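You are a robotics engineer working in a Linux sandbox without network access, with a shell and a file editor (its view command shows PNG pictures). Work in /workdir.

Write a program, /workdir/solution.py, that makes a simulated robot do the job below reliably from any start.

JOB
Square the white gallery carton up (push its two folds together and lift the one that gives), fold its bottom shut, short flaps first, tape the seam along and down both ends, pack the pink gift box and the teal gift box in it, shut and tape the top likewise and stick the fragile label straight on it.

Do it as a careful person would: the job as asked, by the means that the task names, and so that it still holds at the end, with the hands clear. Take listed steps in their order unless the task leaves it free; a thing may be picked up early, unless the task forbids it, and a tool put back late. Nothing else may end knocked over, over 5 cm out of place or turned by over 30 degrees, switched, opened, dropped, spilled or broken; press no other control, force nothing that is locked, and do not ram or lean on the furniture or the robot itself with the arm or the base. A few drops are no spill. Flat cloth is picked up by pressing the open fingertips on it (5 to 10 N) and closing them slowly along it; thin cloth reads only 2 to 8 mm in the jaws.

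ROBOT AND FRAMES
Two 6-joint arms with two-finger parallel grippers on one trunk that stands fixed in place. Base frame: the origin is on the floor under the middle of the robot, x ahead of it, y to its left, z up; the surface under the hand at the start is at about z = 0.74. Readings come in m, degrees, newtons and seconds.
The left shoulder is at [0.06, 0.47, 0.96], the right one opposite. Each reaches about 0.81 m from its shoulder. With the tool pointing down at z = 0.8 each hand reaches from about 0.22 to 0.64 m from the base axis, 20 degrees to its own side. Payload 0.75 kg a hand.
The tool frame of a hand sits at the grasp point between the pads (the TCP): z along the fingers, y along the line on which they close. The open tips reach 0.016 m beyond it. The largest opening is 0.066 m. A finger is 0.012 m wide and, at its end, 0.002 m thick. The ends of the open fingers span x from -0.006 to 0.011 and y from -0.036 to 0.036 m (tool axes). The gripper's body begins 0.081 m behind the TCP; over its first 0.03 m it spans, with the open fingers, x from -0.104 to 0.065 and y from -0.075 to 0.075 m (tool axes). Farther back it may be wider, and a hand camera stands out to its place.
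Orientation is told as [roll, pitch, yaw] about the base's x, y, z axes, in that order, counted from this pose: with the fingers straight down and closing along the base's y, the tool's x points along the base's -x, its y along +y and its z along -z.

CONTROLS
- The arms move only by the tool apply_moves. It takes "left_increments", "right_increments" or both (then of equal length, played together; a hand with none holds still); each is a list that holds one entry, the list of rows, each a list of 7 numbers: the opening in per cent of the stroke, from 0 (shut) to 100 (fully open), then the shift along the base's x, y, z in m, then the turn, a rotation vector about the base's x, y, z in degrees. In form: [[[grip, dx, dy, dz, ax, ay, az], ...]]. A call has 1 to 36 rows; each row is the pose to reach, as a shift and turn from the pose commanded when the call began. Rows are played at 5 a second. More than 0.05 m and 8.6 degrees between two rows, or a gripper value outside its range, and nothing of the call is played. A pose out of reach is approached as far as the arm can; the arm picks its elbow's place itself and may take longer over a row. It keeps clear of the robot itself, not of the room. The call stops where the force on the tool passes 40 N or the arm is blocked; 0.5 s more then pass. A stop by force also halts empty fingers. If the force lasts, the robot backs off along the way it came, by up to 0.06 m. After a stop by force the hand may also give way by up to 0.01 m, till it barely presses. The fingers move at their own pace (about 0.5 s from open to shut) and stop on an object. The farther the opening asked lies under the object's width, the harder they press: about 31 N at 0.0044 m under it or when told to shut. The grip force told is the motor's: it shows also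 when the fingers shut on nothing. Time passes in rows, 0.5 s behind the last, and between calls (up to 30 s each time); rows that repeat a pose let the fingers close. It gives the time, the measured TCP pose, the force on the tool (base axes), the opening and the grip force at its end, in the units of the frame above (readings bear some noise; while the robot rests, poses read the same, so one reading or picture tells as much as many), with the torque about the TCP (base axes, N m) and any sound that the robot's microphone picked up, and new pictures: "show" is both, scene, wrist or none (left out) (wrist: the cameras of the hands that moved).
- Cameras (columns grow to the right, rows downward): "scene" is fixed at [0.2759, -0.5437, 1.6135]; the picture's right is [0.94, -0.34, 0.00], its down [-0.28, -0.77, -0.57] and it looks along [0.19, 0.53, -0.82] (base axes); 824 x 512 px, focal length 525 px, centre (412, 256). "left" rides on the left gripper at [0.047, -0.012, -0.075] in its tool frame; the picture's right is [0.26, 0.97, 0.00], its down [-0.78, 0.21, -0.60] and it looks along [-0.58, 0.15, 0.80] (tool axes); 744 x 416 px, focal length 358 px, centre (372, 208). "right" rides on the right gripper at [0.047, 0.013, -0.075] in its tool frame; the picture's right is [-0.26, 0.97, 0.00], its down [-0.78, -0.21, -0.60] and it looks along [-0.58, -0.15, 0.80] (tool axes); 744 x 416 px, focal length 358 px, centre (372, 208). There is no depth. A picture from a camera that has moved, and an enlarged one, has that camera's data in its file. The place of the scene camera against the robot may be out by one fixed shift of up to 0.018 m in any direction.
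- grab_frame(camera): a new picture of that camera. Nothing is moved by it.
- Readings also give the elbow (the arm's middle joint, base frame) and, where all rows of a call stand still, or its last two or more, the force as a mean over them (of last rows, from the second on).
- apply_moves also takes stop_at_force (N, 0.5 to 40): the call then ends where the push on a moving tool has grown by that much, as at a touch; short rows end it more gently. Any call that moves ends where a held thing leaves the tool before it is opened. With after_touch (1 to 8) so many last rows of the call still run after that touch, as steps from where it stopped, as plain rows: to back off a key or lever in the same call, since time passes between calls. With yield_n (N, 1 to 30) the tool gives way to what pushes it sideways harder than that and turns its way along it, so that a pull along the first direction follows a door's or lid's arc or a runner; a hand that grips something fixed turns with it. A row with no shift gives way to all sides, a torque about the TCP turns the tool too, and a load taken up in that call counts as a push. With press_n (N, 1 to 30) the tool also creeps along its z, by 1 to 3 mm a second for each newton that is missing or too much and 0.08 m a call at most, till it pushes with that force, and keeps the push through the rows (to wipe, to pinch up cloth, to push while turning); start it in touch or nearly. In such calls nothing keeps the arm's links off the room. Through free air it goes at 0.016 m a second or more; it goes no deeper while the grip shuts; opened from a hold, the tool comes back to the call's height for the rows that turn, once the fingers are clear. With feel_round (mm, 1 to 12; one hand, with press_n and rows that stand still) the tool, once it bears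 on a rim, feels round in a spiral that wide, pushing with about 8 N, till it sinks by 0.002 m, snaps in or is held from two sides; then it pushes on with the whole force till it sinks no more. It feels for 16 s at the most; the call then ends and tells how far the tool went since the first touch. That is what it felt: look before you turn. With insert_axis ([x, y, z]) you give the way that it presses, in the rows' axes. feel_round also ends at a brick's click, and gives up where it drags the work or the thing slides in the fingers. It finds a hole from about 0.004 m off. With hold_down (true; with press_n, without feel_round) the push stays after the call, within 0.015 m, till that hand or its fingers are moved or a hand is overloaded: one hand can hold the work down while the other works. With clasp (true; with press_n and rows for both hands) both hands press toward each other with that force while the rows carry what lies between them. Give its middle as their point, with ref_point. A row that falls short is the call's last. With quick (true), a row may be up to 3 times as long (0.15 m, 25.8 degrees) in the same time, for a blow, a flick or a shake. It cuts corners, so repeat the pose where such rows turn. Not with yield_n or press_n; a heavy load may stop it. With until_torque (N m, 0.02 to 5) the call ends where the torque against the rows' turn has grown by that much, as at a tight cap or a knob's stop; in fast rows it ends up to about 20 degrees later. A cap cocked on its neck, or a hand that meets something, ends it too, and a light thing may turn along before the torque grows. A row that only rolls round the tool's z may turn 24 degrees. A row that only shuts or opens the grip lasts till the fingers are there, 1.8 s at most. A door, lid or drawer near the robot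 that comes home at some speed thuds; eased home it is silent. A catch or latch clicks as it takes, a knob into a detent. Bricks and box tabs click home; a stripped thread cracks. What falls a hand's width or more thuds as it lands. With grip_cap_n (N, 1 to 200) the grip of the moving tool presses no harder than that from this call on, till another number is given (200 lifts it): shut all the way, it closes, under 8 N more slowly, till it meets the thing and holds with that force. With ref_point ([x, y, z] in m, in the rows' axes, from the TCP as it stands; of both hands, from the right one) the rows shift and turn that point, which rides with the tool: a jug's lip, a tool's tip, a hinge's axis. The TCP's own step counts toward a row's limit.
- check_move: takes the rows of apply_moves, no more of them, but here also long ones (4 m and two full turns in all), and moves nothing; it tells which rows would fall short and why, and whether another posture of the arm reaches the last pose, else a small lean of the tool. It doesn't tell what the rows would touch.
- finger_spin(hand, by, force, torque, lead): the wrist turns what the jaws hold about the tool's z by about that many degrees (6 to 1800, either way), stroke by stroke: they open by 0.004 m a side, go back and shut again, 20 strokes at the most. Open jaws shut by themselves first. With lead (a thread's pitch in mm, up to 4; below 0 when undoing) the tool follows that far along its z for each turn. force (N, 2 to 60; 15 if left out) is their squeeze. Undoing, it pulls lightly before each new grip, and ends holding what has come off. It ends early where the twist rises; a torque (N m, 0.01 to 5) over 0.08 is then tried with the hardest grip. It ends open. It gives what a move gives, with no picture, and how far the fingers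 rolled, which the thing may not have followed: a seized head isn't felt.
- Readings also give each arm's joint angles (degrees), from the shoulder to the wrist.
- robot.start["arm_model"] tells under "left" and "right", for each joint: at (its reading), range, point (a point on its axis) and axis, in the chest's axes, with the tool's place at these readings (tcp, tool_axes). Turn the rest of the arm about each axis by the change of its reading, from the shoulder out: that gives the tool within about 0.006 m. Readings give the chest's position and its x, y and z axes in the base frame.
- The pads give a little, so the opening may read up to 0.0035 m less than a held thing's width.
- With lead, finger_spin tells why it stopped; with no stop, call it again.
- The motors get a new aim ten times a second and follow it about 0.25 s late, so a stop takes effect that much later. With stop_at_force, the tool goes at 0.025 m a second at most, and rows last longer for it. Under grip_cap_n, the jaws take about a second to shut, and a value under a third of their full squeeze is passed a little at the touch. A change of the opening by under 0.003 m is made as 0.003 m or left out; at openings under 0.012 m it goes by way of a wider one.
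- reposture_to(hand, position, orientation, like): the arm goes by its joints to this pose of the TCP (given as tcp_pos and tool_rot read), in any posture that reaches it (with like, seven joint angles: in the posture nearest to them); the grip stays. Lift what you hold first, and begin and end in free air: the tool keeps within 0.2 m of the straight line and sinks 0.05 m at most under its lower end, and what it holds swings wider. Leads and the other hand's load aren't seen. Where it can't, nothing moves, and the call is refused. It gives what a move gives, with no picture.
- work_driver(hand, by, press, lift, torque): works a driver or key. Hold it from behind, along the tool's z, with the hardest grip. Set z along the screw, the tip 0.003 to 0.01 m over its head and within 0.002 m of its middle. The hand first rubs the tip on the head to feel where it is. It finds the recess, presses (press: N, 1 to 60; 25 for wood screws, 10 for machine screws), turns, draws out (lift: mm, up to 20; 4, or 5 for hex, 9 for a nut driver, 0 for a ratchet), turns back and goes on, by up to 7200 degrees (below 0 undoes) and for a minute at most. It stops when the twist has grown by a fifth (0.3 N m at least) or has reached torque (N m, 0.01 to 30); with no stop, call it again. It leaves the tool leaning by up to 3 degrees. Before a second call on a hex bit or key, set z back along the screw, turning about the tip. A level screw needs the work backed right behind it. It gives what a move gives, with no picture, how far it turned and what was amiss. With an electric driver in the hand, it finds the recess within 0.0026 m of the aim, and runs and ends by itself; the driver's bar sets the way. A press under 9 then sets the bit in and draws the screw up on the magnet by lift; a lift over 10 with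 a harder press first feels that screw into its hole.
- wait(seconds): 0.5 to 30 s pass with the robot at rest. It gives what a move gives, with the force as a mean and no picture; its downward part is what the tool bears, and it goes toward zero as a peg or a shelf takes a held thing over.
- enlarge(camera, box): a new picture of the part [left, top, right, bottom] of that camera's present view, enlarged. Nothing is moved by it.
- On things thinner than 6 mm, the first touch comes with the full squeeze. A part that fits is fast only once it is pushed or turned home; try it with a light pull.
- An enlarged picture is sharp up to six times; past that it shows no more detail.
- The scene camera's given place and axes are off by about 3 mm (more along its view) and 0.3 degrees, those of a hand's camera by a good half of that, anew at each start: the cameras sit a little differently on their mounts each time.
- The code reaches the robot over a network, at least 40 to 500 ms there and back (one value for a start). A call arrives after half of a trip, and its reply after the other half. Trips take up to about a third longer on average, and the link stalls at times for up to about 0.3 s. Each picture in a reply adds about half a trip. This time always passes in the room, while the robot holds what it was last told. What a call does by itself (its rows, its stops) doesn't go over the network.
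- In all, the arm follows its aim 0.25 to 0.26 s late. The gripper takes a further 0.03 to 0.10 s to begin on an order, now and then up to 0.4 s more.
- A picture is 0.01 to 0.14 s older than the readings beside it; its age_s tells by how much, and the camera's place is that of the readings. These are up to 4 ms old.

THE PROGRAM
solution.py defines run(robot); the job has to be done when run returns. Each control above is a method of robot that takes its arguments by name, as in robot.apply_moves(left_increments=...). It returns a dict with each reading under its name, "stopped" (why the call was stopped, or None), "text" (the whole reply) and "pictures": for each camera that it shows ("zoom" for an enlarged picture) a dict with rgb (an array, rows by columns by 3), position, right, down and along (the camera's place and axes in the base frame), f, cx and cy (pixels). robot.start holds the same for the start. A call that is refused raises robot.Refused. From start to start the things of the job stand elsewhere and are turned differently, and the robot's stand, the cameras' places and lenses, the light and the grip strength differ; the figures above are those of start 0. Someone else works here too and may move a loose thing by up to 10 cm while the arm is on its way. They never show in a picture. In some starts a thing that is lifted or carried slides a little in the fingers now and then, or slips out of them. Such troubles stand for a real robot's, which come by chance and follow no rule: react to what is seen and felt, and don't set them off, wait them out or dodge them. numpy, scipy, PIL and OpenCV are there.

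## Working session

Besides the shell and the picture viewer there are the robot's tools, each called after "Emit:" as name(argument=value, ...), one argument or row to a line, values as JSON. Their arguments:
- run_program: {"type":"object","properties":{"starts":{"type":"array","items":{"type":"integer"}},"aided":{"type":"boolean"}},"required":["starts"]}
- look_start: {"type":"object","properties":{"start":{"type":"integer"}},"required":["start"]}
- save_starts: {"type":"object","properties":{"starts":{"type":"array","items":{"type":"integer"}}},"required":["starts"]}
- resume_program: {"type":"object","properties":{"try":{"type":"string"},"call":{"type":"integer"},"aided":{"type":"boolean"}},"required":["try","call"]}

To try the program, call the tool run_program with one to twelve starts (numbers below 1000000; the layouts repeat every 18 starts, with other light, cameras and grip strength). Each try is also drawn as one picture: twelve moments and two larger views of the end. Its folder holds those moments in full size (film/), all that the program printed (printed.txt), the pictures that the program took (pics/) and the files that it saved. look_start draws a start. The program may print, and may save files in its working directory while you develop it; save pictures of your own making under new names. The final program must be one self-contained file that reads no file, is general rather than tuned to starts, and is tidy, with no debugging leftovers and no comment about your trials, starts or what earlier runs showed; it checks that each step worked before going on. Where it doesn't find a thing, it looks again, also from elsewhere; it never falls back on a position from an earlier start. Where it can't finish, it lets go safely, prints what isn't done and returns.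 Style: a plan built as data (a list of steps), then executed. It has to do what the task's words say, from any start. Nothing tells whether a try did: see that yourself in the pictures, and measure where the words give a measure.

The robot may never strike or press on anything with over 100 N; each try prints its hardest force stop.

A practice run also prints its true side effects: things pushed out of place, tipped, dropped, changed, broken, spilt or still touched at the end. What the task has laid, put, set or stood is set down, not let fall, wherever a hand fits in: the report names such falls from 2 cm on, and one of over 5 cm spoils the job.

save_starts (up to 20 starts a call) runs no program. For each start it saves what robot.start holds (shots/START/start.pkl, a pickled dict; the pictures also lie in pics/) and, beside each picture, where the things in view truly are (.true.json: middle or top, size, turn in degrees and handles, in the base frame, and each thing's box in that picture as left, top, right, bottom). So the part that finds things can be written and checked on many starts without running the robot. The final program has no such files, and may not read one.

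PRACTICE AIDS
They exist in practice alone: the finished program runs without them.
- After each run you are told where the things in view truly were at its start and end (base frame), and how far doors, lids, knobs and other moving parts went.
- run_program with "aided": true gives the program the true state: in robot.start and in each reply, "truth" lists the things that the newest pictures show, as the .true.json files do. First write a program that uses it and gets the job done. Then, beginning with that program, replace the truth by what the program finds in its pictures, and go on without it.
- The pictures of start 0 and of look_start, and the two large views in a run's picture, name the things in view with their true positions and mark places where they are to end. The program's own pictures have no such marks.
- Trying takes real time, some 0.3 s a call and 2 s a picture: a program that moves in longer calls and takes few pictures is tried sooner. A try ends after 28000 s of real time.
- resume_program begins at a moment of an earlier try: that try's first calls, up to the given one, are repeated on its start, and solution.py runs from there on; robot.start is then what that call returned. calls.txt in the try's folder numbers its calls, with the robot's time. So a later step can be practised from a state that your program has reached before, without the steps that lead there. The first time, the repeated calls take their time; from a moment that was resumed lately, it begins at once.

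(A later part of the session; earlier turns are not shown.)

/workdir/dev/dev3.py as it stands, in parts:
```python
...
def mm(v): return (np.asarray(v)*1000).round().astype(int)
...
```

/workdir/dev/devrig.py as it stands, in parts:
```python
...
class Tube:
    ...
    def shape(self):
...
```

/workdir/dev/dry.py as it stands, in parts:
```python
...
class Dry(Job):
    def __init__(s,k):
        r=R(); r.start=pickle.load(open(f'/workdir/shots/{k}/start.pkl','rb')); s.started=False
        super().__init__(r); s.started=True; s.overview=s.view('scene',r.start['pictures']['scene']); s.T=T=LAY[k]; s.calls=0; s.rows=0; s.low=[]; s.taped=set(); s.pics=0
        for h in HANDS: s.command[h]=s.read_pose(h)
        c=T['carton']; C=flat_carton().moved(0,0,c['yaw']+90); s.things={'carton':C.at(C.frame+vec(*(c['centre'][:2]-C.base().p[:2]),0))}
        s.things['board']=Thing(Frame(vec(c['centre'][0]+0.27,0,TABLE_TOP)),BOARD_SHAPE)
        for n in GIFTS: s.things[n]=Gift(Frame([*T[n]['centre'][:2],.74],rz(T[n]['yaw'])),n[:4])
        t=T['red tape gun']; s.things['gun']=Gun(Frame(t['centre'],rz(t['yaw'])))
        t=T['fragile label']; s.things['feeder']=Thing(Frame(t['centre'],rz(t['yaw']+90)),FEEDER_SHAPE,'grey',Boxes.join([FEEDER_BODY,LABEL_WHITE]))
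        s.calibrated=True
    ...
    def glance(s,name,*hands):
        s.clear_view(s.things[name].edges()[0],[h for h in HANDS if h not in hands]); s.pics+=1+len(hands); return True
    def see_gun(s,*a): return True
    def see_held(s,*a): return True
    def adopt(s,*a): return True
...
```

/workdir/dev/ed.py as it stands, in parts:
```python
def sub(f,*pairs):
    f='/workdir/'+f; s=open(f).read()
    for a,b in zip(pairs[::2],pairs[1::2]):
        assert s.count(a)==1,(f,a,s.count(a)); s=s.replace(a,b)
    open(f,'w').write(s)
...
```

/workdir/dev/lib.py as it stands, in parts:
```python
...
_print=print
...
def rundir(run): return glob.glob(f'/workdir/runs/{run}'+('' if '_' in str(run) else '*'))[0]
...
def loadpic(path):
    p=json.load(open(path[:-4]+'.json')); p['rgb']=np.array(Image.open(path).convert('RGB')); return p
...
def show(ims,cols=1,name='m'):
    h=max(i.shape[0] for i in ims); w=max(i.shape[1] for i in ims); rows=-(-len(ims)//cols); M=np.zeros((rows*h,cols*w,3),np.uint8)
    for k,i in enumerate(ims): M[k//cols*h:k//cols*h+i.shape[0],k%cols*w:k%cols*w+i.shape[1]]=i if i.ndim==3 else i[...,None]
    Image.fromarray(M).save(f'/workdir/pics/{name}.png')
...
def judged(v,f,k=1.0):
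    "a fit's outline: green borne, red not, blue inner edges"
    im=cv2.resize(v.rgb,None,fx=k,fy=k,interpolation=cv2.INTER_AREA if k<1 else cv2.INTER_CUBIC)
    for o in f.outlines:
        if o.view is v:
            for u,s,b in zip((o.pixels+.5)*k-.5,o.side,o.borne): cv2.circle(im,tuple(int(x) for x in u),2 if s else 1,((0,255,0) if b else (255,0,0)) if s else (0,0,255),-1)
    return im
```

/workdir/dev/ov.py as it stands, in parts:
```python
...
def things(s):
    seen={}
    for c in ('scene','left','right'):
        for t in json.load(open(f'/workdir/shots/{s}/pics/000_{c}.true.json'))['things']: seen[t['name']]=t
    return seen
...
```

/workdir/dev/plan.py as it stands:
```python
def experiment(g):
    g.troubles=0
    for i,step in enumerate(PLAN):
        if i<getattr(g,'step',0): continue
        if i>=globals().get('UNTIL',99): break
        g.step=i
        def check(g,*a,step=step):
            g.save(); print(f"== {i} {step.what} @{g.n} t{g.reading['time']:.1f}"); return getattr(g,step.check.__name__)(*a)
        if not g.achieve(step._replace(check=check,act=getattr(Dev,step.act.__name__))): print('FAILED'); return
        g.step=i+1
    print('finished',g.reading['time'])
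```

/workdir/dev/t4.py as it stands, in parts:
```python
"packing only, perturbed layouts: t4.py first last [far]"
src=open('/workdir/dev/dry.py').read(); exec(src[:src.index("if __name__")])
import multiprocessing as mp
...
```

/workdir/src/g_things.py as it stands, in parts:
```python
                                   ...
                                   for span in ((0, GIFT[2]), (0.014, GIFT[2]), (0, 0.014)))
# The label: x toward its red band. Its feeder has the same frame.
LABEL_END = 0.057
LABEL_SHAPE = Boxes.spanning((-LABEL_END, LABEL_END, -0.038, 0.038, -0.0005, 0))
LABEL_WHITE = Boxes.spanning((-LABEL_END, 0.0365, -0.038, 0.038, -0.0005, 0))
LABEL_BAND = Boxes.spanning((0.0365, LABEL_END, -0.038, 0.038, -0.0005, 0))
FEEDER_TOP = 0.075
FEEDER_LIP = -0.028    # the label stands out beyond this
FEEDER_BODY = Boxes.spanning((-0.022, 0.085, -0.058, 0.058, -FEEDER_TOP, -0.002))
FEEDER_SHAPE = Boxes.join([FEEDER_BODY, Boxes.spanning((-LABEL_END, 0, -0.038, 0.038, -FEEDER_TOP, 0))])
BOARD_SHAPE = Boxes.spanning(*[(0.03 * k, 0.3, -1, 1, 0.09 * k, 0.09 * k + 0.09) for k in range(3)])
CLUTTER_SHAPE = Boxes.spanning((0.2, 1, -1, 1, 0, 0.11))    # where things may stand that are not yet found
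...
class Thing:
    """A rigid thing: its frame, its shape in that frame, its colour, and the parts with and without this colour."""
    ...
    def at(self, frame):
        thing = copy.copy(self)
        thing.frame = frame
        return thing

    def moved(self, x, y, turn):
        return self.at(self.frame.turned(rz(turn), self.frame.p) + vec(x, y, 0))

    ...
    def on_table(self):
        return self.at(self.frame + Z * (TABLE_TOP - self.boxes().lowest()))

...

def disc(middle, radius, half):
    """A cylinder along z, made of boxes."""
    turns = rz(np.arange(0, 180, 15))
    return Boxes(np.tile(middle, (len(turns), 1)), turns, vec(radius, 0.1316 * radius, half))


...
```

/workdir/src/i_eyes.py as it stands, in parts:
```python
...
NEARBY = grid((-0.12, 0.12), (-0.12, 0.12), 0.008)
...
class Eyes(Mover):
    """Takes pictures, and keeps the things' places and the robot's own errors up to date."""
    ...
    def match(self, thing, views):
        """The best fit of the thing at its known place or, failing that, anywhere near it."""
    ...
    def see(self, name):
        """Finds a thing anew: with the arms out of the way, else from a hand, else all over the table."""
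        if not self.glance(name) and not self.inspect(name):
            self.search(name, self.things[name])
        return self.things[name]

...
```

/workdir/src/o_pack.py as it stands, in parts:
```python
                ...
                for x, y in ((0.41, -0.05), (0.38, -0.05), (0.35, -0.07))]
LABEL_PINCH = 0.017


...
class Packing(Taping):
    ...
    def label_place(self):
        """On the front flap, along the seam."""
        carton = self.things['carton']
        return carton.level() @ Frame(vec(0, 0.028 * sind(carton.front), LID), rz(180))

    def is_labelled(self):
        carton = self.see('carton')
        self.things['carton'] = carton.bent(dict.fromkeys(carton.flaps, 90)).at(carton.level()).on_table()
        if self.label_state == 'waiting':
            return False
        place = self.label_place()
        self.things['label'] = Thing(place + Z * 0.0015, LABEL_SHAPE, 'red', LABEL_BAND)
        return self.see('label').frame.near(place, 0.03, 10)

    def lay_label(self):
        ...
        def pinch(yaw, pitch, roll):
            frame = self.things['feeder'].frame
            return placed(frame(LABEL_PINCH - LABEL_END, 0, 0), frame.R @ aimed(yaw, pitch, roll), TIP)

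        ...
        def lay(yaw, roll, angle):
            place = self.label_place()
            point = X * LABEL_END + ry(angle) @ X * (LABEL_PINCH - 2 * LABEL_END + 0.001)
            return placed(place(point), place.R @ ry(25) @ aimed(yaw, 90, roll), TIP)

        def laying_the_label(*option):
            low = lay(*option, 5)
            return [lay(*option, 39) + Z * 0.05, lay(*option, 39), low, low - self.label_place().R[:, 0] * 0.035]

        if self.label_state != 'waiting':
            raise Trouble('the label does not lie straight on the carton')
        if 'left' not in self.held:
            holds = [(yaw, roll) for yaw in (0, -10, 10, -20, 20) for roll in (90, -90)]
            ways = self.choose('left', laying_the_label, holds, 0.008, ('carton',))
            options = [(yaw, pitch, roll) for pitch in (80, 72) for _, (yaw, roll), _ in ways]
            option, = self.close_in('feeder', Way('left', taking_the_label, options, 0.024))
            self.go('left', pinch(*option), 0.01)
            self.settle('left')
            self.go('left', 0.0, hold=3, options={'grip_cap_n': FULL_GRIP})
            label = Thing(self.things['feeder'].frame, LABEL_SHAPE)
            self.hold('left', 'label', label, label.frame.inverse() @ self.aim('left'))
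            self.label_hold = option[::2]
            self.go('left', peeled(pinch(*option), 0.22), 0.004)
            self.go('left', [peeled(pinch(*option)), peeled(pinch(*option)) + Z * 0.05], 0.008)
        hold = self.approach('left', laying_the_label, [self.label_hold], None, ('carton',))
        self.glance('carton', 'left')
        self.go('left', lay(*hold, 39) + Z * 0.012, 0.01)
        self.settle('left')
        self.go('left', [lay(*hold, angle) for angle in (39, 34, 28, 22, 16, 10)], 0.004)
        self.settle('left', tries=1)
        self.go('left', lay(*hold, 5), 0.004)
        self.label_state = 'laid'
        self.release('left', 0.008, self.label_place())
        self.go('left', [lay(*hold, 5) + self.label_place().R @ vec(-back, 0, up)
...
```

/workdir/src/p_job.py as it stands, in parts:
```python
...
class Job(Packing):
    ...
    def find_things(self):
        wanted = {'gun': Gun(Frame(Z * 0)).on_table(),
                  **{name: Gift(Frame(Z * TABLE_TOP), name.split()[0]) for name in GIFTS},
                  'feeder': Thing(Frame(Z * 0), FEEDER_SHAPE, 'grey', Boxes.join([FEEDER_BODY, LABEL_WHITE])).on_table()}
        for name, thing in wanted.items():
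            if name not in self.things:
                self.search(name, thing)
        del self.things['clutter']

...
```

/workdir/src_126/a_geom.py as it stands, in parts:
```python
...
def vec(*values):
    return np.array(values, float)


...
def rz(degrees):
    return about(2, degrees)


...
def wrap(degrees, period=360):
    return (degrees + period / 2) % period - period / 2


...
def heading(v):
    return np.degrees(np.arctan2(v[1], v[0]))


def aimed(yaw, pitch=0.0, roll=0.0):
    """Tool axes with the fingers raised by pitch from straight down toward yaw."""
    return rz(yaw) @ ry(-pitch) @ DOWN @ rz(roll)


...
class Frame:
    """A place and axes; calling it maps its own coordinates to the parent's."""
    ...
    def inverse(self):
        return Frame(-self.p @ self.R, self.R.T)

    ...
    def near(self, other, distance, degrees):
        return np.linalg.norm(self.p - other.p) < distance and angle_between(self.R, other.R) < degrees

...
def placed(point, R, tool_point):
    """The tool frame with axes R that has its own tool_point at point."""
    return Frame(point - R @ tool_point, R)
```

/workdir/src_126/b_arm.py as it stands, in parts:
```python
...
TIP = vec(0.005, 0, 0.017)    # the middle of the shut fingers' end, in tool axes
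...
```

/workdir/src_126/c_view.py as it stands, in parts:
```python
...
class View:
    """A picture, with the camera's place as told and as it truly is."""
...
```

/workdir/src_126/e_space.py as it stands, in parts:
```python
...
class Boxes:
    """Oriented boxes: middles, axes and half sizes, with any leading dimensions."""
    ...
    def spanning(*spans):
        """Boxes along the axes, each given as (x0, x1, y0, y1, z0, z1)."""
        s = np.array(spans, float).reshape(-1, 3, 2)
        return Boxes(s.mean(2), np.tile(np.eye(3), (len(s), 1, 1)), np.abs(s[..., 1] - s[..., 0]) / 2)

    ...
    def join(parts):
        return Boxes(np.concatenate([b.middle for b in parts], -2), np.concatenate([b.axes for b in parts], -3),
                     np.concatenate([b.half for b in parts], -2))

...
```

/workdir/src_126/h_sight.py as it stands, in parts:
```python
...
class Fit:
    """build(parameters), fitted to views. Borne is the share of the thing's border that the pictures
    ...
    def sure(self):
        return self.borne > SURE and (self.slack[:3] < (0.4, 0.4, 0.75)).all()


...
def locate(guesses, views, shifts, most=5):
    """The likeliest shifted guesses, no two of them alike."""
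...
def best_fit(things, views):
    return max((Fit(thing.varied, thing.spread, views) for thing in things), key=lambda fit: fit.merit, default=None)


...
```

View /workdir/runs/126_start113/pics/741_zoom.png

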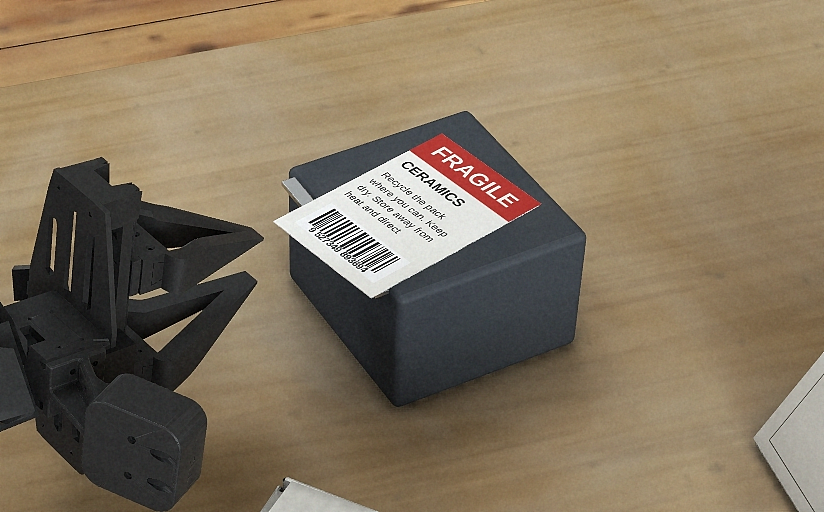

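```bash
cd /workdir && cat > /tmp/lab.py <<'E'
exec(open('/workdir/dev/lib.py').read())
ims=[]
for run in sorted(glob.glob('/workdir/runs/11[0-9]_*')):
    run=run.split('/')[-1]
    fs=sorted(glob.glob(rundir(run)+'/v/*.pkl'))[-22:]
    for f in fs:
        try: d=pickle.load(open(f,'rb'))
        except Exception as e: continue
        if d['name']!='feeder' or d['camera']!='scene' or 'feeder' not in d['things']: continue
        v=d['view']; F=d['things']['feeder']
        out=[]
        for col,a,b in (('white',LABEL_WHITE,LABEL_BAND),('red',LABEL_BAND,LABEL_WHITE)):
            L=Thing(F.frame,LABEL_SHAPE,col,a,b); fit=Fit(L.varied,L.spread,[v]); t=d['truth']['fragile label']
            s=F.frame.inverse()@fit.thing.frame
            out.append(f"{col} b{fit.borne:.2f} s{fit.slack.max():.2f} {mm(s.p[:2])} {heading(s.R[:,0]):.1f} T{mm(fit.thing.frame.p-t['centre'])} {wrap(heading(fit.thing.frame.R[:,0])-t['yaw']-90):.1f}")
        _print(run,f[-8:-4],*out)
E
python3 /tmp/lab.py; ls runs/126_start116/film runs/126_start116/*.png
```

```text
112_start18 0658 white b1.00 s0.22 [-1 -1] 0.8 T[-4 -2  0] 0.5 red b1.00 s0.22 [0 0] 0.5 T[-3 -2  0] 0.2
112_start19 0674 white b0.99 s0.19 [-1 -1] -0.4 T[-8 -2  0] -0.2 red b1.00 s0.19 [0 0] -0.3 T[-8 -2  0] -0.0
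112_start22 0659 white b1.00 s0.21 [-1 -1] 0.1 T[-4  0  0] 0.4 red b1.00 s0.21 [ 0 -1] 0.1 T[-4  0  0] 0.4
112_start29 0672 white b0.99 s0.28 [ 0 -1] 0.2 T[ 3 -5  0] -0.6 red b1.00 s0.28 [0 0] 0.9 T[ 2 -4  0] 0.1
112_start30 0767 white b0.99 s0.20 [-1  0] 0.2 T[-3 -1  0] 0.1 red b1.00 s0.20 [-1  0] 0.5 T[-3  0  0] 0.4
112_start31 0689 white b1.00 s0.17 [1 0] -1.2 T[-1 -1  0] -0.0 red b1.00 s0.17 [1 0] -1.4 T[-1 -1  0] -0.2
112_start33 0667 white b1.00 s0.22 [-1 -1] 0.1 T[-9  1  0] 0.6 red b1.00 s0.22 [-1  0] 0.0 T[-9  1  0] 0.5
112_start35 0674 white b1.00 s0.21 [-1 -1] 0.1 T[-4 -3  0] 0.1 red b1.00 s0.21 [0 0] 0.4 T[-4 -3  0] 0.5
115_start23 0679 white b1.00 s0.29 [ 1 -1] 0.3 T[-11   3  -1] 0.0 red b1.00 s0.29 [0 0] 0.7 T[-12   4  -1] 0.4
116_start20 0651 white b1.00 s0.22 [-1 -1] 0.3 T[-3 -5  0] -0.1 red b1.00 s0.22 [-1  0] 0.5 T[-3 -4  0] 0.1
116_start21 0651 white b0.99 s0.21 [-1  0] -0.0 T[-4 -8 -1] -0.9 red b1.00 s0.21 [0 0] -0.0 T[-3 -8 -1] -0.9
116_start24 0635 white b1.00 s0.17 [0 0] 0.0 T[ 1 -2  0] -0.9 red b1.00 s0.17 [0 0] 0.3 T[ 1 -2  0] -0.6
116_start27 0738 white b1.00 s0.22 [-1 -1] 0.5 T[-6  2  0] 0.7 red b1.00 s0.22 [-1  0] 0.6 T[-6  3  0] 0.8
116_start28 0655 white b0.99 s0.24 [-1  0] 1.4 T[-4  1  0] 1.2 red b1.00 s0.23 [-1  0] 0.6 T[-4  1  0] 0.4
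116_start32 0649 white b0.99 s0.16 [-1  0] 0.1 T[-8 -1  0] -0.3 red b1.00 s0.16 [-1  0] 0.1 T[-8 -1  0] -0.3
116_start34 0659 white b1.00 s0.23 [-1 -1] 0.3 T[ 4 -5  0] 0.2 red b1.00 s0.23 [-1  0] 0.4 T[ 5 -5  0] 0.3
runs/126_start116/film.png

runs/126_start116/film:
00_0s.png
01_35s.png
02_92s.png
03_137s.png
04_228s.png
05_322s.png
06_495s.png
07_690s.png
08_857s.png
09_1005s.png
10_1241s.png
11_1409s.png
```

```bash
cd /workdir && cat > /tmp/lab2.py <<'E'
exec(open('/workdir/dev/lib.py').read())
v=View(loadpic('/workdir/runs/126_start113/pics/741_zoom.png')); v.arms=v.blockers=Boxes.spanning((5,6,5,6,5,6))
F=Thing(Frame(vec(.522,.158,.815),rz(11)), FEEDER_SHAPE, 'grey', Boxes.join([FEEDER_BODY, LABEL_WHITE]))
gs=locate([F.moved(0,0,t) for t in range(-40,41,8)],[v],NEARBY,3); f=best_fit(gs,[v]); F=f.thing; _print(mm(F.frame.p),heading(F.frame.R[:,0]),f.borne)
L=Thing(F.frame,LABEL_SHAPE,'red',LABEL_BAND,LABEL_WHITE)
fit=Eyes.match(None,L,[v]); s=F.frame.inverse()@fit.thing.frame; _print(fit.borne,fit.slack,mm(s.p),heading(s.R[:,0]))
ims=[judged(v,f),judged(v,fit),np.array(Image.open('/workdir/runs/126_start116/film/11_1409s.png').convert('RGB'))]
show(ims,2)
E
python3 /tmp/lab2.py
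```

```text
[535 181 815] 10.545244495518148 0.8248175182481752
1.0 [0.04736383 0.05393446 0.18276204] [10  0  0] 11.434061547414505
```

View /workdir/pics/m.png

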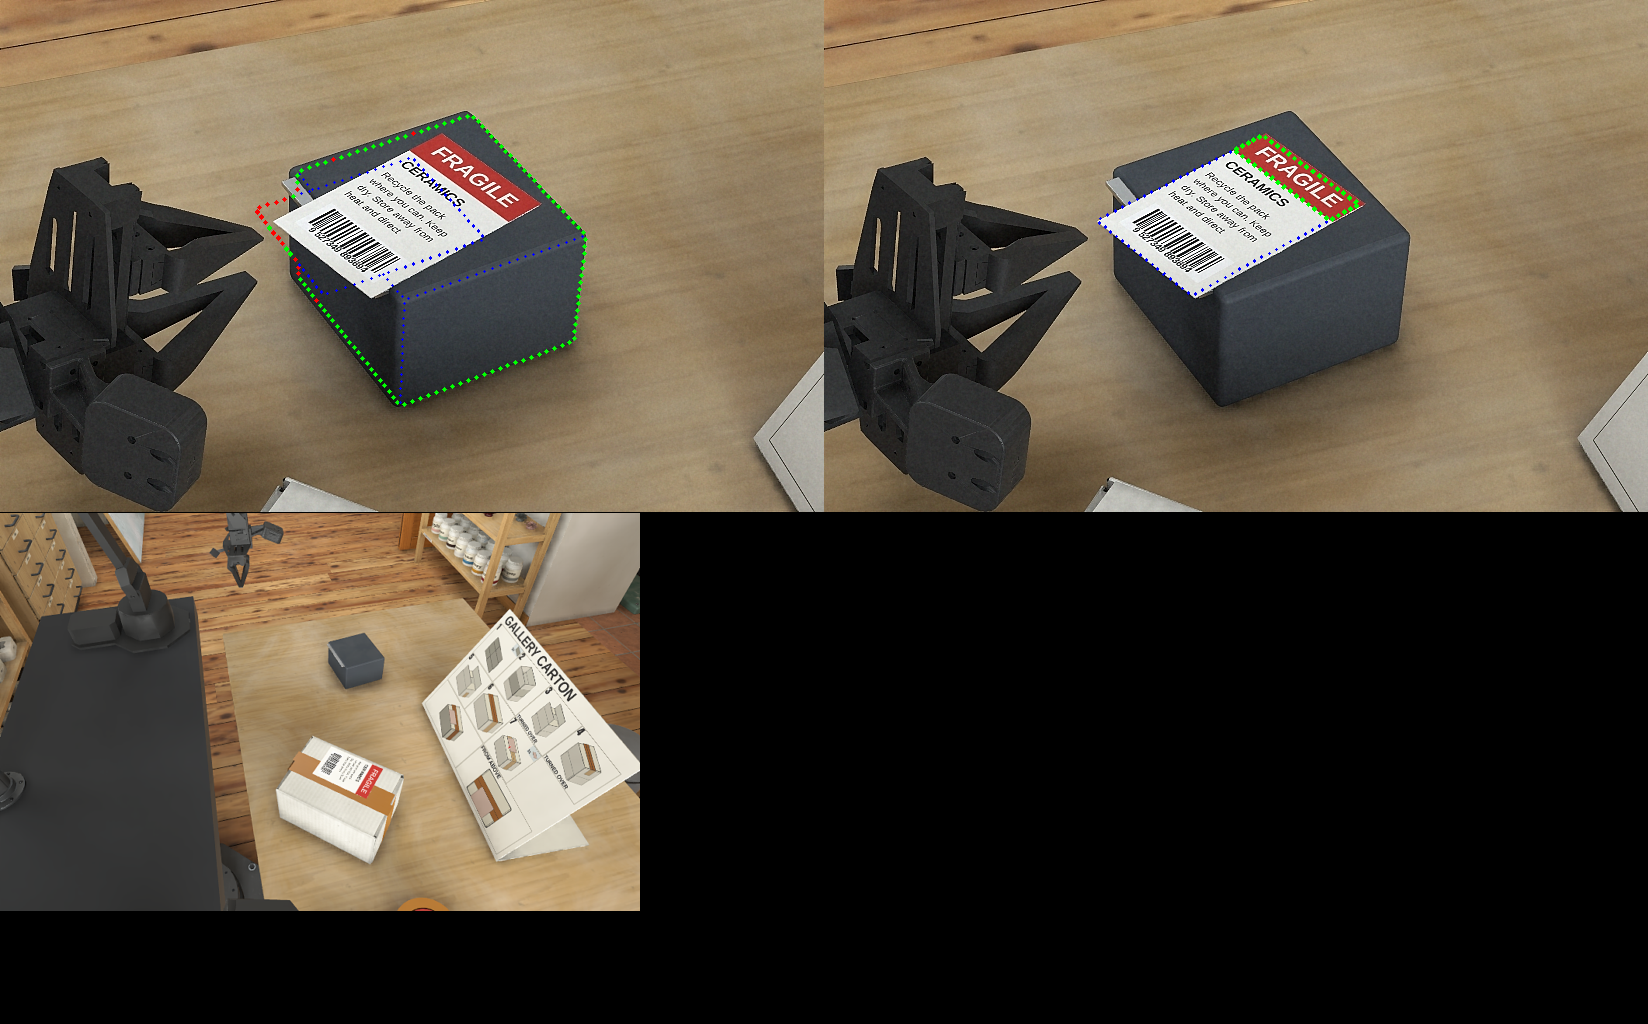

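```bash
cd /workdir && cat > /tmp/e.py <<'E'
exec(open('dev/ed.py').read())
sub('src/g_things.py',"""FEEDER_TOP = 0.075
FEEDER_LIP = -0.028    # the label stands out beyond this
FEEDER_BODY = Boxes.spanning((-0.022, 0.085, -0.058, 0.058, -FEEDER_TOP, -0.002))
FEEDER_SHAPE = Boxes.join([FEEDER_BODY, Boxes.spanning((-LABEL_END, 0, -0.038, 0.038, -FEEDER_TOP, 0))])
""","""FEEDER_TOP = 0.075
FEEDER_LIP = -0.028    # the label stands out beyond this
FEEDER_BODY = Boxes.spanning((-0.022, 0.085, -0.058, 0.058, -FEEDER_TOP, -0.002))
UNDER_LABEL = Boxes.spanning((-LABEL_END, 0, -0.038, 0.038, -FEEDER_TOP, 0))
""",
"# The label: x toward its red band. Its feeder has the same frame.","# The label, and its feeder in the same frame: x toward the red band.",
'''def disc(middle''','''class Feeder(Thing):
    """The feeder, with the frame of the label on it. Seat is how far the label is out of its proper place."""

    def __init__(self, frame, seat=Frame(Z * 0)):
        body = FEEDER_BODY.at(seat.inverse())
        super().__init__(frame, Boxes.join([body, UNDER_LABEL]), 'grey', Boxes.join([body, LABEL_WHITE]))
        self.seat = seat

    def with_label_at(self, frame):
        return Feeder(frame, self.seat @ self.frame.inverse() @ frame)

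    def overhang(self):
        return FEEDER_LIP - self.seat(-LABEL_END, 0, 0)[0]


def disc(middle''')
sub('src/p_job.py',"""'feeder': Thing(Frame(Z * 0), FEEDER_SHAPE, 'grey', Boxes.join([FEEDER_BODY, LABEL_WHITE])).on_table()}""","""'feeder': Feeder(Frame(Z * 0)).on_table()}""")
sub('dev/dry.py',"""Thing(Frame(t['centre'],rz(t['yaw']+90)),FEEDER_SHAPE,'grey',Boxes.join([FEEDER_BODY,LABEL_WHITE]))""","""Feeder(Frame(t['centre'],rz(t['yaw']+90)))""",
"    def see_gun(s,*a): return True","    def see_gun(s,*a): return True\n    def label_on_feeder(s): s.glance('feeder'); return s.label_state=='waiting'")
sub('src/o_pack.py',"""        if self.label_state == 'waiting':
            return False
        place = self.label_place()
        self.things['label'] = Thing(place + Z * 0.0015, LABEL_SHAPE, 'red', LABEL_BAND)
        return self.see('label').frame.near(place, 0.03, 10)
""","""        if self.label_state != 'waiting':
            self.things['label'] = Thing(self.label_place() + Z * 0.0015, LABEL_SHAPE, 'red', LABEL_BAND)
            if self.glance('label') or not self.label_on_feeder() and self.see('label'):
                return self.things['label'].frame.near(self.label_place(), 0.03, 10)
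            del self.things['label']
            self.label_state = 'waiting'
        return False

    def label_on_feeder(self):
        \"\"\"Tells whether the label is seen there, and notes how it lies.\"\"\"
        self.glance('feeder')
        feeder = self.things['feeder']
        fit = self.match(Thing(feeder.frame, LABEL_SHAPE, 'red', LABEL_BAND, LABEL_WHITE), self.views)
        if fit.sure() and not fit.thing.frame.near(feeder.frame, 0.003, 2.5):
            self.things['feeder'] = feeder.with_label_at(fit.thing.frame)
        return fit.sure()
""",
"""frame(LABEL_PINCH - LABEL_END, 0, 0)""","""frame(depth - LABEL_END, 0, 0)""",
"""X * (LABEL_PINCH - 2 * LABEL_END + 0.001)""","""X * (depth - 2 * LABEL_END + 0.001)""",
"""        if 'left' not in self.held:
            holds =""","""        if 'left' not in self.held:
            self.label_on_feeder()
        depth = min(LABEL_PINCH, self.things['feeder'].overhang() - 0.005)
        if 'left' not in self.held:
            holds =""")
E
python3 /tmp/e.py && grep -n FEEDER_SHAPE -r src dev/*.py | head; sed -n '/def label_place/,$p' src/o_pack.py | head -90
```

```text
dev/devrig.py:67:    if 'label feeder' in t: g.things['feeder']=Thing(F('label feeder'),FEEDER_SHAPE)
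dev/mc.py:14:        B=[GIFT_SHAPE.at(Frame([*T[n]['centre'][:2],.74],rz(T[n]['yaw']))) for n in GIFTS]+[FEEDER_SHAPE.at(Frame(T['fragile label']['centre'],rz(T['fragile label']['yaw']+90)))]
    def label_place(self):
        """On the front flap, along the seam."""
        carton = self.things['carton']
        return carton.level() @ Frame(vec(0, 0.028 * sind(carton.front), LID), rz(180))

    def is_labelled(self):
        carton = self.see('carton')
        self.things['carton'] = carton.bent(dict.fromkeys(carton.flaps, 90)).at(carton.level()).on_table()
        if self.label_state != 'waiting':
            self.things['label'] = Thing(self.label_place() + Z * 0.0015, LABEL_SHAPE, 'red', LABEL_BAND)
            if self.glance('label') or not self.label_on_feeder() and self.see('label'):
                return self.things['label'].frame.near(self.label_place(), 0.03, 10)
            del self.things['label']
            self.label_state = 'waiting'
        return False

    def label_on_feeder(self):
        """Tells whether the label is seen there, and notes how it lies."""
        self.glance('feeder')
        feeder = self.things['feeder']
        fit = self.match(Thing(feeder.frame, LABEL_SHAPE, 'red', LABEL_BAND, LABEL_WHITE), self.views)
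        if fit.sure() and not fit.thing.frame.near(feeder.frame, 0.003, 2.5):
            self.things['feeder'] = feeder.with_label_at(fit.thing.frame)
        return fit.sure()

    def lay_label(self):
        """Takes the label by the end that stands out of its feeder, lets the other end touch down and
        lowers it in an arc."""
        def pinch(yaw, pitch, roll):
            frame = self.things['feeder'].frame
            return placed(frame(depth - LABEL_END, 0, 0), frame.R @ aimed(yaw, pitch, roll), TIP)

        def peeled(frame, share=1.0):
            return frame + self.things['feeder'].frame.R @ vec(-0.04, 0, 0.05) * share

        def taking_the_label(*option):
            return [backed(pinch(*option), 0.033), pinch(*option), peeled(pinch(*option))]

        def lay(yaw, roll, angle):
            place = self.label_place()
            point = X * LABEL_END + ry(angle) @ X * (depth - 2 * LABEL_END + 0.001)
            return placed(place(point), place.R @ ry(25) @ aimed(yaw, 90, roll), TIP)

        def laying_the_label(*option):
            low = lay(*option, 5)
            return [lay(*option, 39) + Z * 0.05, lay(*option, 39), low, low - self.label_place().R[:, 0] * 0.035]

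        if self.label_state != 'waiting':
            raise Trouble('the label does not lie straight on the carton')
        if 'left' not in self.held:
            self.label_on_feeder()
        depth = min(LABEL_PINCH, self.things['feeder'].overhang() - 0.005)
        if 'left' not in self.held:
            holds = [(yaw, roll) for yaw in (0, -10, 10, -20, 20) for roll in (90, -90)]
            ways = self.choose('left', laying_the_label, holds, 0.008, ('carton',))
            options = [(yaw, pitch, roll) for pitch in (80, 72) for _, (yaw, roll), _ in ways]
            option, = self.close_in('feeder', Way('left', taking_the_label, options, 0.024))
            self.go('left', pinch(*option), 0.01)
            self.settle('left')
            self.go('left', 0.0, hold=3, options={'grip_cap_n': FULL_GRIP})
            label = Thing(self.things['feeder'].frame, LABEL_SHAPE)
            self.hold('left', 'label', label, label.frame.inverse() @ self.aim('left'))
            self.label_hold = option[::2]
            self.go('left', peeled(pinch(*option), 0.22), 0.004)
            self.go('left', [peeled(pinch(*option)), peeled(pinch(*option)) + Z * 0.05], 0.008)
        hold = self.approach('left', laying_the_label, [self.label_hold], None, ('carton',))
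        self.glance('carton', 'left')
        self.go('left', lay(*hold, 39) + Z * 0.012, 0.01)
        self.settle('left')
        self.go('left', [lay(*hold, angle) for angle in (39, 34, 28, 22, 16, 10)], 0.004)
        self.settle('left', tries=1)
        self.go('left', lay(*hold, 5), 0.004)
        self.label_state = 'laid'
        self.release('left', 0.008, self.label_place())
        self.go('left', [lay(*hold, 5) + self.label_place().R @ vec(-back, 0, up)
                         for back, up in ((0.012, 0), (0.035, 0.003), (0.045, 0.03))], 0.003)

    def label_is_fast(self):
        return self.label_state == 'pressed' and self.is_labelled()

    def dab_label(self):
        def dab(yaw, pitch, roll, x, height=0.0):
            place = self.label_place()
            return touching(place(x, 0, height), place.R @ aimed(yaw, pitch, roll))

        def dabbing_the_label(*option):
            return [dab(*option, 0.04, 0.03), dab(*option, 0.04), dab(*option, -0.048)]

        where = self.approach('left', dabbing_the_label, [
            (yaw, pitch, roll) for pitch in (55, 45, 65, 35) for yaw in (0, -15, 15, -30, 30) for roll in (0, 180)],
```

```bash
cd /workdir && cat > /tmp/e.py <<'E'
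exec(open('dev/ed.py').read())
sub('src/g_things.py',"""    def overhang(self):
        return FEEDER_LIP - self.seat(-LABEL_END, 0, 0)[0]
""","""    def pinch_depth(self):
        \"\"\"How much of the label's end the fingers can take, clear of the lip.\"\"\"
        return min(0.017, FEEDER_LIP - 0.005 - self.seat(-LABEL_END, 0, 0)[0])
""")
sub('src/o_pack.py',"LABEL_PINCH = 0.017\n","",
"""        if self.label_state != 'waiting':
            self.things['label'] = Thing(self.label_place() + Z * 0.0015, LABEL_SHAPE, 'red', LABEL_BAND)
            if self.glance('label') or not self.label_on_feeder() and self.see('label'):
                return self.things['label'].frame.near(self.label_place(), 0.03, 10)
            del self.things['label']
            self.label_state = 'waiting'
        return False
""","""        if 'left' in self.held or self.label_on_feeder() or self.label_state == 'waiting':
            self.things.pop('label', None)
            self.label_state = 'waiting'
            return False
        place = self.label_place()
        self.things['label'] = Thing(place + Z * 0.0015, LABEL_SHAPE, 'red', LABEL_BAND)
        return self.see('label').frame.near(place, 0.03, 10)
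""",
"""        if fit.sure() and not fit.thing.frame.near(feeder.frame, 0.003, 2.5):
            self.things['feeder'] = feeder.with_label_at(fit.thing.frame)
        return fit.sure()
""","""        if not (fit.sure() and fit.thing.frame.near(feeder.frame, 0.04, 35)):
            return False
        if not fit.thing.frame.near(feeder.frame, 0.004, 3):
            self.things['feeder'] = feeder.with_label_at(fit.thing.frame)
        return True
""",
"""            frame = self.things['feeder'].frame
            return placed(frame(depth - LABEL_END, 0, 0), frame.R @ aimed(yaw, pitch, roll), TIP)
""","""            frame = self.things['feeder'].frame
            return placed(frame(depth - LABEL_END, 0, 0), frame.R @ aimed(yaw, pitch, roll), TIP)
""",
"""        if 'left' not in self.held:
            self.label_on_feeder()
        depth = min(LABEL_PINCH, self.things['feeder'].overhang() - 0.005)
""","""        depth = self.things['feeder'].pinch_depth()
""")
sub('dev/mc.py',"FEEDER_SHAPE.at(","Feeder(Frame(Z*0)).shape.at(")
E
python3 /tmp/e.py && time python3 dev/dry.py && cat src/n_tape.py
```

```text
1 ok [] ['slide:62 l-pink gift box -9', 'slide:63 l-pink gift box -2']
0 ok [(0.38, 'relaying_a_box')] ['push_wall:128 l-trunk 3']
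2 ok [] ['slide:62 l-pink gift box -5', 'slide:63 l-pink gift box -5']
3 ok [] []
4 ok [] ['push_wall:128 l-trunk 3']
5 ok [] []
6 ok [] []
7 ok [] []
8 ok [] []
9 ok [(0.37, 'relaying_a_box')] []
10 ok [] []
11 ok [] []
12 ok [] ['push_wall:128 l-trunk 3']
13 ok [(0.38, 'relaying_a_box'), (0.39, 'laying_the_label')] ['slide:62 l-teal gift box -10', 'slide:63 l-teal gift box -9', 'steady_carton:257 l-feeder -1', 'tape:152 l-feeder 2']
14 ok [] ['push_wall:128 l-trunk 3']
15 ok [] ['push_wall:128 l-trunk 3']
16 ok [] []
17 ok [] []


# ------------------------------------------------------------------- taping

GUN_GRIP = vec(-0.042, -0.017, 0)
GUN_TAIL, GUN_NOSE = vec(-0.136, -0.017, 0), vec(0.155, -0.017, 0)    # held by its tail, the gun swings freely
GUN_SLANTS = [(lean, pitch) for lean in (0, 7, -7) for pitch in (35, 44, 27, 19, 10)]    # of the hand that takes it
GUN_SUNK = Frame(GUN_GRIP, aimed(0, 54, 180))    # lifted, the gun sinks till its handle meets the hand
GUN_PLAY = 0.005, 0.001, 0.005, 1, 5, 3    # how far it may shift and turn in the fingers
GUN_TWISTED = 0.0243    # the opening of the fingers
TRAILING = 18    # with this lean the roller follows the hand like a caster
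GUN_PARKED = -0.54    # no farther left than this, it is clear of the carton's way
OVER_END, OVER_TOP = LENGTH / 2 + CARD + ROLLER_RADIUS, LID + ROLLER_RADIUS    # the roller's axis, in touch


class Taping(Folding):
    """Runs a strip up the far end wall, along the seam and down the near end wall."""

    def __init__(self, robot):
        super().__init__(robot)
        self.gun_home = None
        self.strips = {'bottom': 0, 'top': 0}    # each further strip is pressed on harder

    def take_gun(self):
        def taking_the_gun(lean, pitch):
            grip = self.things['gun'].frame @ Frame(GUN_GRIP, rx(lean) @ aimed(0, pitch, 180))
            return [backed(grip, 0.07), grip, grip + Z * 0.06, grip + Z * 0.15]

        if 'gun' not in self.things:
            return
        way = Way('right', taking_the_gun, GUN_SLANTS, STROKE)
        try:
            option, = self.close_in('gun', way)
        except NoPosture:
            self.right_gun()
            option, = self.close_in('gun', way)
        path = taking_the_gun(*option)
        self.gun_home = self.gun_home or self.things['gun'].frame
        self.go('right', path[1], 0.015)
        self.settle('right')
        self.take('right', 'gun', (0.016, 0.025), 16)
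        self.go('right', path[2:], 0.012)
        self.go('right', 0.0, hold=2, options={'grip_cap_n': FULL_GRIP})
        self.hold('right', 'gun', self.held['right'].thing, GUN_SUNK)

    def right_gun(self):
        """Takes a gun that lies badly by the end of its handle, lets it hang from there, and lays it down anew."""
        def raising(gun, roll, low, high):
            """The hand, while it raises the lying gun onto its nose and off the table."""
            nose, axis = gun(GUN_NOSE) * vec(1, 1, 0) + Z * TABLE_TOP, np.cross(Z, gun.R[:, 0])
            arc = [Frame(nose + spin(axis * 84 * t) @ (gun(GUN_TAIL) - nose),
                         aimed(heading(gun.R[:, 1]) - 90, low + (high - low) * t, roll)) for t in np.linspace(0, 1, 8)]
            return [backed(arc[0], 0.07), *arc, arc[-1] + Z * 0.03]

        def place(turn):
            return Frame(vec(0.46, GUN_PARKED, self.things['gun'].frame.p[2]), rz(turn))

        def righting_the_gun(turn, roll, low, high, way):
            gun = self.things['gun'].frame
            up, down = raising(gun, roll, low, high), raising(place(turn), roll, 0, 45)
            start, spot = heading(gun.R[:, 1]) - 90, vec(0.42, GUN_PARKED, down[-1].p[2])
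            turning = [Frame(spot, aimed(yaw, 0, roll))
                       for yaw in start + np.linspace(0, (turn - start) % 360 - way, 7)]
            return up + turning + down[::-1]

        option, = self.close_in('gun', Way('right', righting_the_gun, list(itertools.product(
            (0, 25), (0, 180), (0, 20, -20, 40, -40), (0, 25, -25, 50, -50), (0, 360))), STROKE))
        path, goal = righting_the_gun(*option), place(option[0])
        self.go('right', path[1], 0.015)
        self.settle('right')
        self.take('right', 'gun', (0.014, 0.025), 16)
        self.go('right', path[2:-2], 0.012)
        self.go('right', path[-2] + Z * 0.002, 0.008, hold=2)
        self.release('right', STROKE, goal)
        self.go('right', path[-1])

    def see_gun(self):
        _, gun, grip = self.held['right']
        self.hold('right', 'gun', gun, grip + Y * (GUN_GRIP[1] - grip.p[1]))
        return self.see_held('right', GUN_PLAY, ('scene', 'left'), (0, -10, 10, -20))

    def lay_gun(self, place):
        """The nose touches down first, and the handle turns level in the fingers."""
        def laying_the_gun(lean, pitch):
            grip = place @ Frame(self.held['right'].grip.p * vec(1, 1, 0), rx(lean) @ aimed(0, pitch, 180))
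            return [grip + Z * 0.15, grip + Z * 0.06, grip + Z * 0.002, backed(grip, 0.07)]

        path = laying_the_gun(*self.approach('right', laying_the_gun, GUN_SLANTS, None, ('table',)))
        self.go('right', path[1:3], 0.008, hold=2, options={'grip_cap_n': 16})
        self.release('right', STROKE, place)
        self.go('right', path[3])

    def gun_is_home(self):
        return self.see('gun').frame.near(self.gun_home, 0.025, 12)

    def return_gun(self):
        self.take_gun()
        self.lay_gun(self.gun_home)

    def is_taped(self):
        """Each short piece of the strip has to show in some view; the tape's gloss can hide it from one."""
        if not self.strips[self.end]:
            return False
        frame = self.see('carton').level()
        pieces = ([frame @ Frame(vec(x, 0, LID)) for x in np.linspace(-0.094, 0.094, 12)]
                  + [frame @ Frame(vec(way * (LENGTH / 2 + CARD), 0, z), ry(90 * way))
                     for way in (-1, 1) for z in (0.008, 0.025, 0.041)])
        points = np.array([piece(grid((-0.003, 0.003), (-0.015, 0.015), 0.006)) for piece in pieces])
        taped = np.zeros(len(pieces), bool)
        for camera, way in (('scene', 0), ('right', -1), ('left', 1)):
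            if camera == 'scene':
                self.clear_view(points.reshape(-1, 3))
                view = self.picture(camera, 'carton', points.reshape(-1, 3))
            else:
                view = self.look(camera, 'carton', frame(0.08 * way, 0, 0.04), 0.24, frame.R @ unit(Z + X * way), 20)
                self.rest(camera)
            facing = np.array([unit(view.frame.p - piece.p) @ piece.R[:, 2] > 0.35 for piece in pieces])
            shown = view.shows(points.reshape(-1, 3)).reshape(points.shape[:2])
            taped |= facing & ((shown * view.likeness('tape', view.project(points))).mean(1) > 0.7)
            if taped[:12].sum() < 4:
                self.least_fold(LONG)
                break
        return taped.all()

    def tape(self):
        def hold(roll, pitch, height=0.0):
            frame = self.things['carton'].frame
            return placed(frame(0.066, 0, LID + height), frame.R @ aimed(180, pitch, roll), TIP)

        def holding_the_flaps(*option):
            return [hold(*option, height) for height in (0.075, 0.03, 0)]

        self.take_gun()
        where, = self.close_in('carton', Way('left', holding_the_flaps, [
            (roll, pitch) for pitch in (45, 55) for roll in (0, 180)], STROKE))
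        self.go('left', [hold(*where, 0.04), hold(*where, 0.015)], 0.005)
        self.press('left', hold(*where), -Z * 14)
        if abs(self.things['carton'].frame.local(self.pose('left')(TIP))[2] - LID) > 0.008:
            raise Trouble('the long flaps are not held down')
        self.expect_flaps({side: 90 for side in LONG})
        self.glance('carton', 'left')
        self.strips[self.end] += 1
        for leg in (self.tape_far_wall, self.tape_seam, self.tape_near_wall):
            try:
                leg(min(1.4, 0.8 + 0.2 * self.strips[self.end]))
            except Slipped:
                raise
            except Trouble:
                with contextlib.suppress(Trouble):
                    self.come_off(0.015, OVER_TOP + 0.015)
                raise
        self.lift_off('left', 0.06)
        self.rest('left')
        home = self.gun_home
        self.lay_gun(home + Y * min(0, GUN_PARKED - home.p[1]) if self.end == 'bottom' else home)

    def nose(self, x, z, lean, twist=0, force=Z * 0):
        """The hand that has the gun's roller at this place of the carton, pushing with this force.
        The gun leans toward the near end; under load it twists in the fingers."""
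        frame, grip = self.things['carton'].level(), self.held['right'].grip
        gun = placed(vec(x, 0, z), ry(lean) @ np.column_stack([-Z, -X, Y]), GUN_ROLLER)
        hand = frame @ gun @ grip.turned(rz(-twist), grip.p)
        return self.pressing('right', hand, frame.R @ force, grip.local(GUN_ROLLER)) if force.any() else hand

    def roller(self, twist=0):
        """Where the roller is, in the carton's frame."""
        grip = self.held['right'].grip
        in_hand = grip.turned(rz(-twist), grip.p).local(GUN_ROLLER)
        return self.things['carton'].level().local(self.pose('right')(in_hand))

    def roll(self, *frames):
        """Moves the gun in short pieces; the fingers are forced open if it catches."""
        for frame in frames:
            self.go('right', frame, 0.004, turn=3)
            if self.width('right') > GUN_TWISTED:
                raise Trouble('the gun has caught on the carton')

    def roll_to(self, x, z, lean, twist, force):
        """Rolls to a place under load, and makes up what the arm misses it by along the face."""
        aim = place = vec(x, 0, z)
        for _ in range(3):
            self.roll(self.nose(aim[0], aim[2], lean, twist, force))
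            miss = (place - self.roller(twist)) * np.abs(np.cross(unit(force), Y))
            if np.abs(miss).max() < 0.004:
                return
            aim = aim + np.clip(0.8 * miss, -0.01, 0.01)

    def hover(self, *place):
        """Brings the roller exactly to a place in the air."""
        self.see_gun()
        self.roll(self.nose(*place))
        self.settle('right')

    def come_off(self, outward, height):
        """Takes the roller from where it truly is out from a wall, and up to this height.
        At the far wall the gun leans less as it rises; a stretched arm takes its own friction for a push."""
        (x, y, z), pose, frame = self.roller(), self.pose('right'), self.things['carton'].level()
        outward *= np.sign(x) * (abs(x) > LENGTH / 2 and z < OVER_TOP)
        self.go('right', [pose.turned(spin(frame.R[:, 1] * turn * (outward < 0)), frame(x, y, z))
                          + frame.R @ vec(outward, 0, up) for turn, up in ((4, 0.004), (16, max(0.01, height - z)))],
                0.008)

    def steepest(self, path, leans):
        """The first of these leans at which the right hand follows the path with ease."""
        ranking = self.choose('right', path, [(lean,) for lean in leans], None, ('carton', 'left'), free_start=False)
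        return max((lean for score, (lean,), _ in ranking if score > min(0.4, 0.9 * ranking[0][0])), key=abs)

    def tape_far_wall(self, push):
        def starting_the_strip(lean):
            return [self.nose(-OVER_END - 0.025, 0.025, lean), self.nose(-OVER_END - 0.006, -0.002, lean),
                    self.nose(-OVER_END, 0.05, lean, 3), self.nose(-0.1, OVER_TOP, 0), self.nose(0, OVER_TOP, TRAILING)]

        lean = self.steepest(starting_the_strip, range(-58, -36, 3))
        self.approach('right', starting_the_strip, [(lean,)], None, ('carton', 'left'))
        if not self.see_gun():
            raise Trouble('the gun was not seen in the hand')
        self.hover(-OVER_END - 0.006, 0, lean)
        for z in (0.002, 0.023, 0.04):
            self.roll_to(-OVER_END, z, lean, 2.5, X * 7 * push)
        self.come_off(0.005, OVER_TOP + 0.008)
        self.roll(self.nose(-OVER_END, OVER_TOP + 0.014, -25), self.nose(-0.095, OVER_TOP + 0.016, TRAILING))

    def tape_seam(self, push):
        """Halfway, the tape holds the flaps, and the left hand makes way."""
        def along(*xs):
            self.roll(*[self.nose(x, top, TRAILING, 0, force) for x in xs])

        self.hover(-0.086, OVER_TOP + 0.006, TRAILING)
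        self.roll(self.nose(-0.086, OVER_TOP - 0.008, TRAILING))
        top, force = np.clip(self.roller()[2], OVER_TOP - 0.008, OVER_TOP + 0.004), -Z * 10 * push
        self.roll_to(-0.092, top, TRAILING, 0.5, force)
        if self.roller()[2] < top - 0.008:
            raise Trouble('the gun has run off the carton')
        along(-0.07, -0.038, -0.005)
        self.go('left', [self.pose('left') + self.things['carton'].level().R @ vec(x, 0, z)
                         for x, z in ((0, 0.005), (0.02, 0.025))], 0.01)
        self.rest('left')
        along(0.03, 0.065)
        self.roll_to(0.095, top, TRAILING, 0.5, force)
        self.roll(self.nose(0.098, top + 0.01, 35))

    def steady_carton(self, lean):
        """The left hand presses on the carton beside the tape, clear of the gun's way down the near wall.
        Its fingers stand on edge; their thin ends would dig into the card."""
        frame = self.things['carton'].level()

        def steadying_the_carton(x, y, yaw, pitch, roll):
            steady = placed(frame(x, y, LID), frame.R @ aimed(yaw, pitch, roll), TIP)
            return [steady + Z * 0.03, steady]

        way = [self.nose(OVER_END, z, angle) for z, angle in ((0.05, lean), (0, lean), (0, 35))]
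        rows = self.arms['right'].follow([self.aim('right')] + way, self.goal['right'])
        with self.keeping_clear([self.own_boxes('right', q) for q in rows]):
            _, steady = steadying_the_carton(*self.approach('left', steadying_the_carton, list(itertools.product(
                (0.05, 0.025, 0), (-0.045, -0.052), (130, 120, 140), (50, 60), (180, 0))), 0.0))
        self.go('left', steady + Z * 0.008, 0.01)
        self.press('left', steady, -Z * 14)

    def tape_near_wall(self, push):
        """The roller sets in as high as it holds without climbing the corner.
        At the end the gun tips back onto its blade."""
        def ending_the_strip(lean):
            return [self.nose(OVER_END + 0.008, z, lean) for z in (OVER_TOP + 0.008, 0)]

        lean, force = self.steepest(ending_the_strip, range(75, 50, -3)), -X * 8 * push
        self.roll(self.nose(0.105, OVER_TOP + 0.008, lean), self.nose(OVER_END + 0.008, OVER_TOP, lean))
        self.steady_carton(lean)
        self.hover(OVER_END + 0.006, 0.05, lean)
        for top in (0.044, 0.037, 0.03, 0.023):
            self.roll(self.nose(OVER_END + 0.006, top, lean), self.nose(OVER_END - 0.003, top, lean),
                      self.nose(OVER_END, top, lean, -1.5, force))
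            if self.roller(-1.5) @ (X - Z) > OVER_END - OVER_TOP + 0.0045:
                break
            self.roll(self.nose(OVER_END - 0.015, OVER_TOP, lean), self.nose(OVER_END + 0.008, OVER_TOP, lean))
        for z in (top - 0.018, top - 0.038):
            self.roll_to(OVER_END, z, lean, -2, force)
        self.roll(*[self.nose(OVER_END, z, angle, 0, -X * 2) for angle in (lean, 35)])
        self.go('right', [self.nose(OVER_END + 0.03, z, 30), self.nose(OVER_END + 0.03, 0.12, 20)], 0.01)
real	1m41.340s
user	2m46.821s
sys	0m1.867s
```

```bash
cd /workdir && cp -r src src_132 && dev/mk dev/plan.py PATIENCE=8 && cat dev/sum
```

```text
built
#!/usr/bin/env python3
"sum first [last] [most lines]: one short account per try"
import sys,glob,re,subprocess,itertools
a=int(sys.argv[1]); b=int(sys.argv[2]) if len(sys.argv)>2 else 999; most=int(sys.argv[3]) if len(sys.argv)>3 else 14
for d in sorted(glob.glob('/workdir/runs/*')):
    k=d.split('/')[-1]
    if not a<=int(k[:3])<=b: continue
    L=subprocess.run(['/workdir/dev/log',k,'5000','150'],capture_output=True,text=True).stdout.split('\n')
    steps=[re.match(r'== (\d+) .*@(\d+)',l).groups() for l in L if re.match(r'== \d',l)]
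    print(L[0],' '.join(f"{s}@{','.join(x[1] for x in g)}" for s,g in itertools.groupby(steps,lambda x:x[0])))
    out=[]
    for l in L[1:]:
        m=re.search(r'[| ]d\[([^\]]*)\]',l); far=m and max(abs(int(x)) for x in m.group(1).split())>9
        if l.startswith('  see') or l.startswith('  fold') or l.startswith('  search'):
            if far: out.append(l)
        elif l and not re.match(r'==|   \d+ [lr] |  gun |resumed|gauge|share|ledge|tape (scene|right)|tape left #{18}|end call',l) and not re.search(r"heard: (rip|snap|, )+'",l): out.append(l)
    if len(out)>most: out=out[:most-4]+[f'   ... {len(out)-most} more']+out[-4:]
    for l in out: print(l[:330])
```

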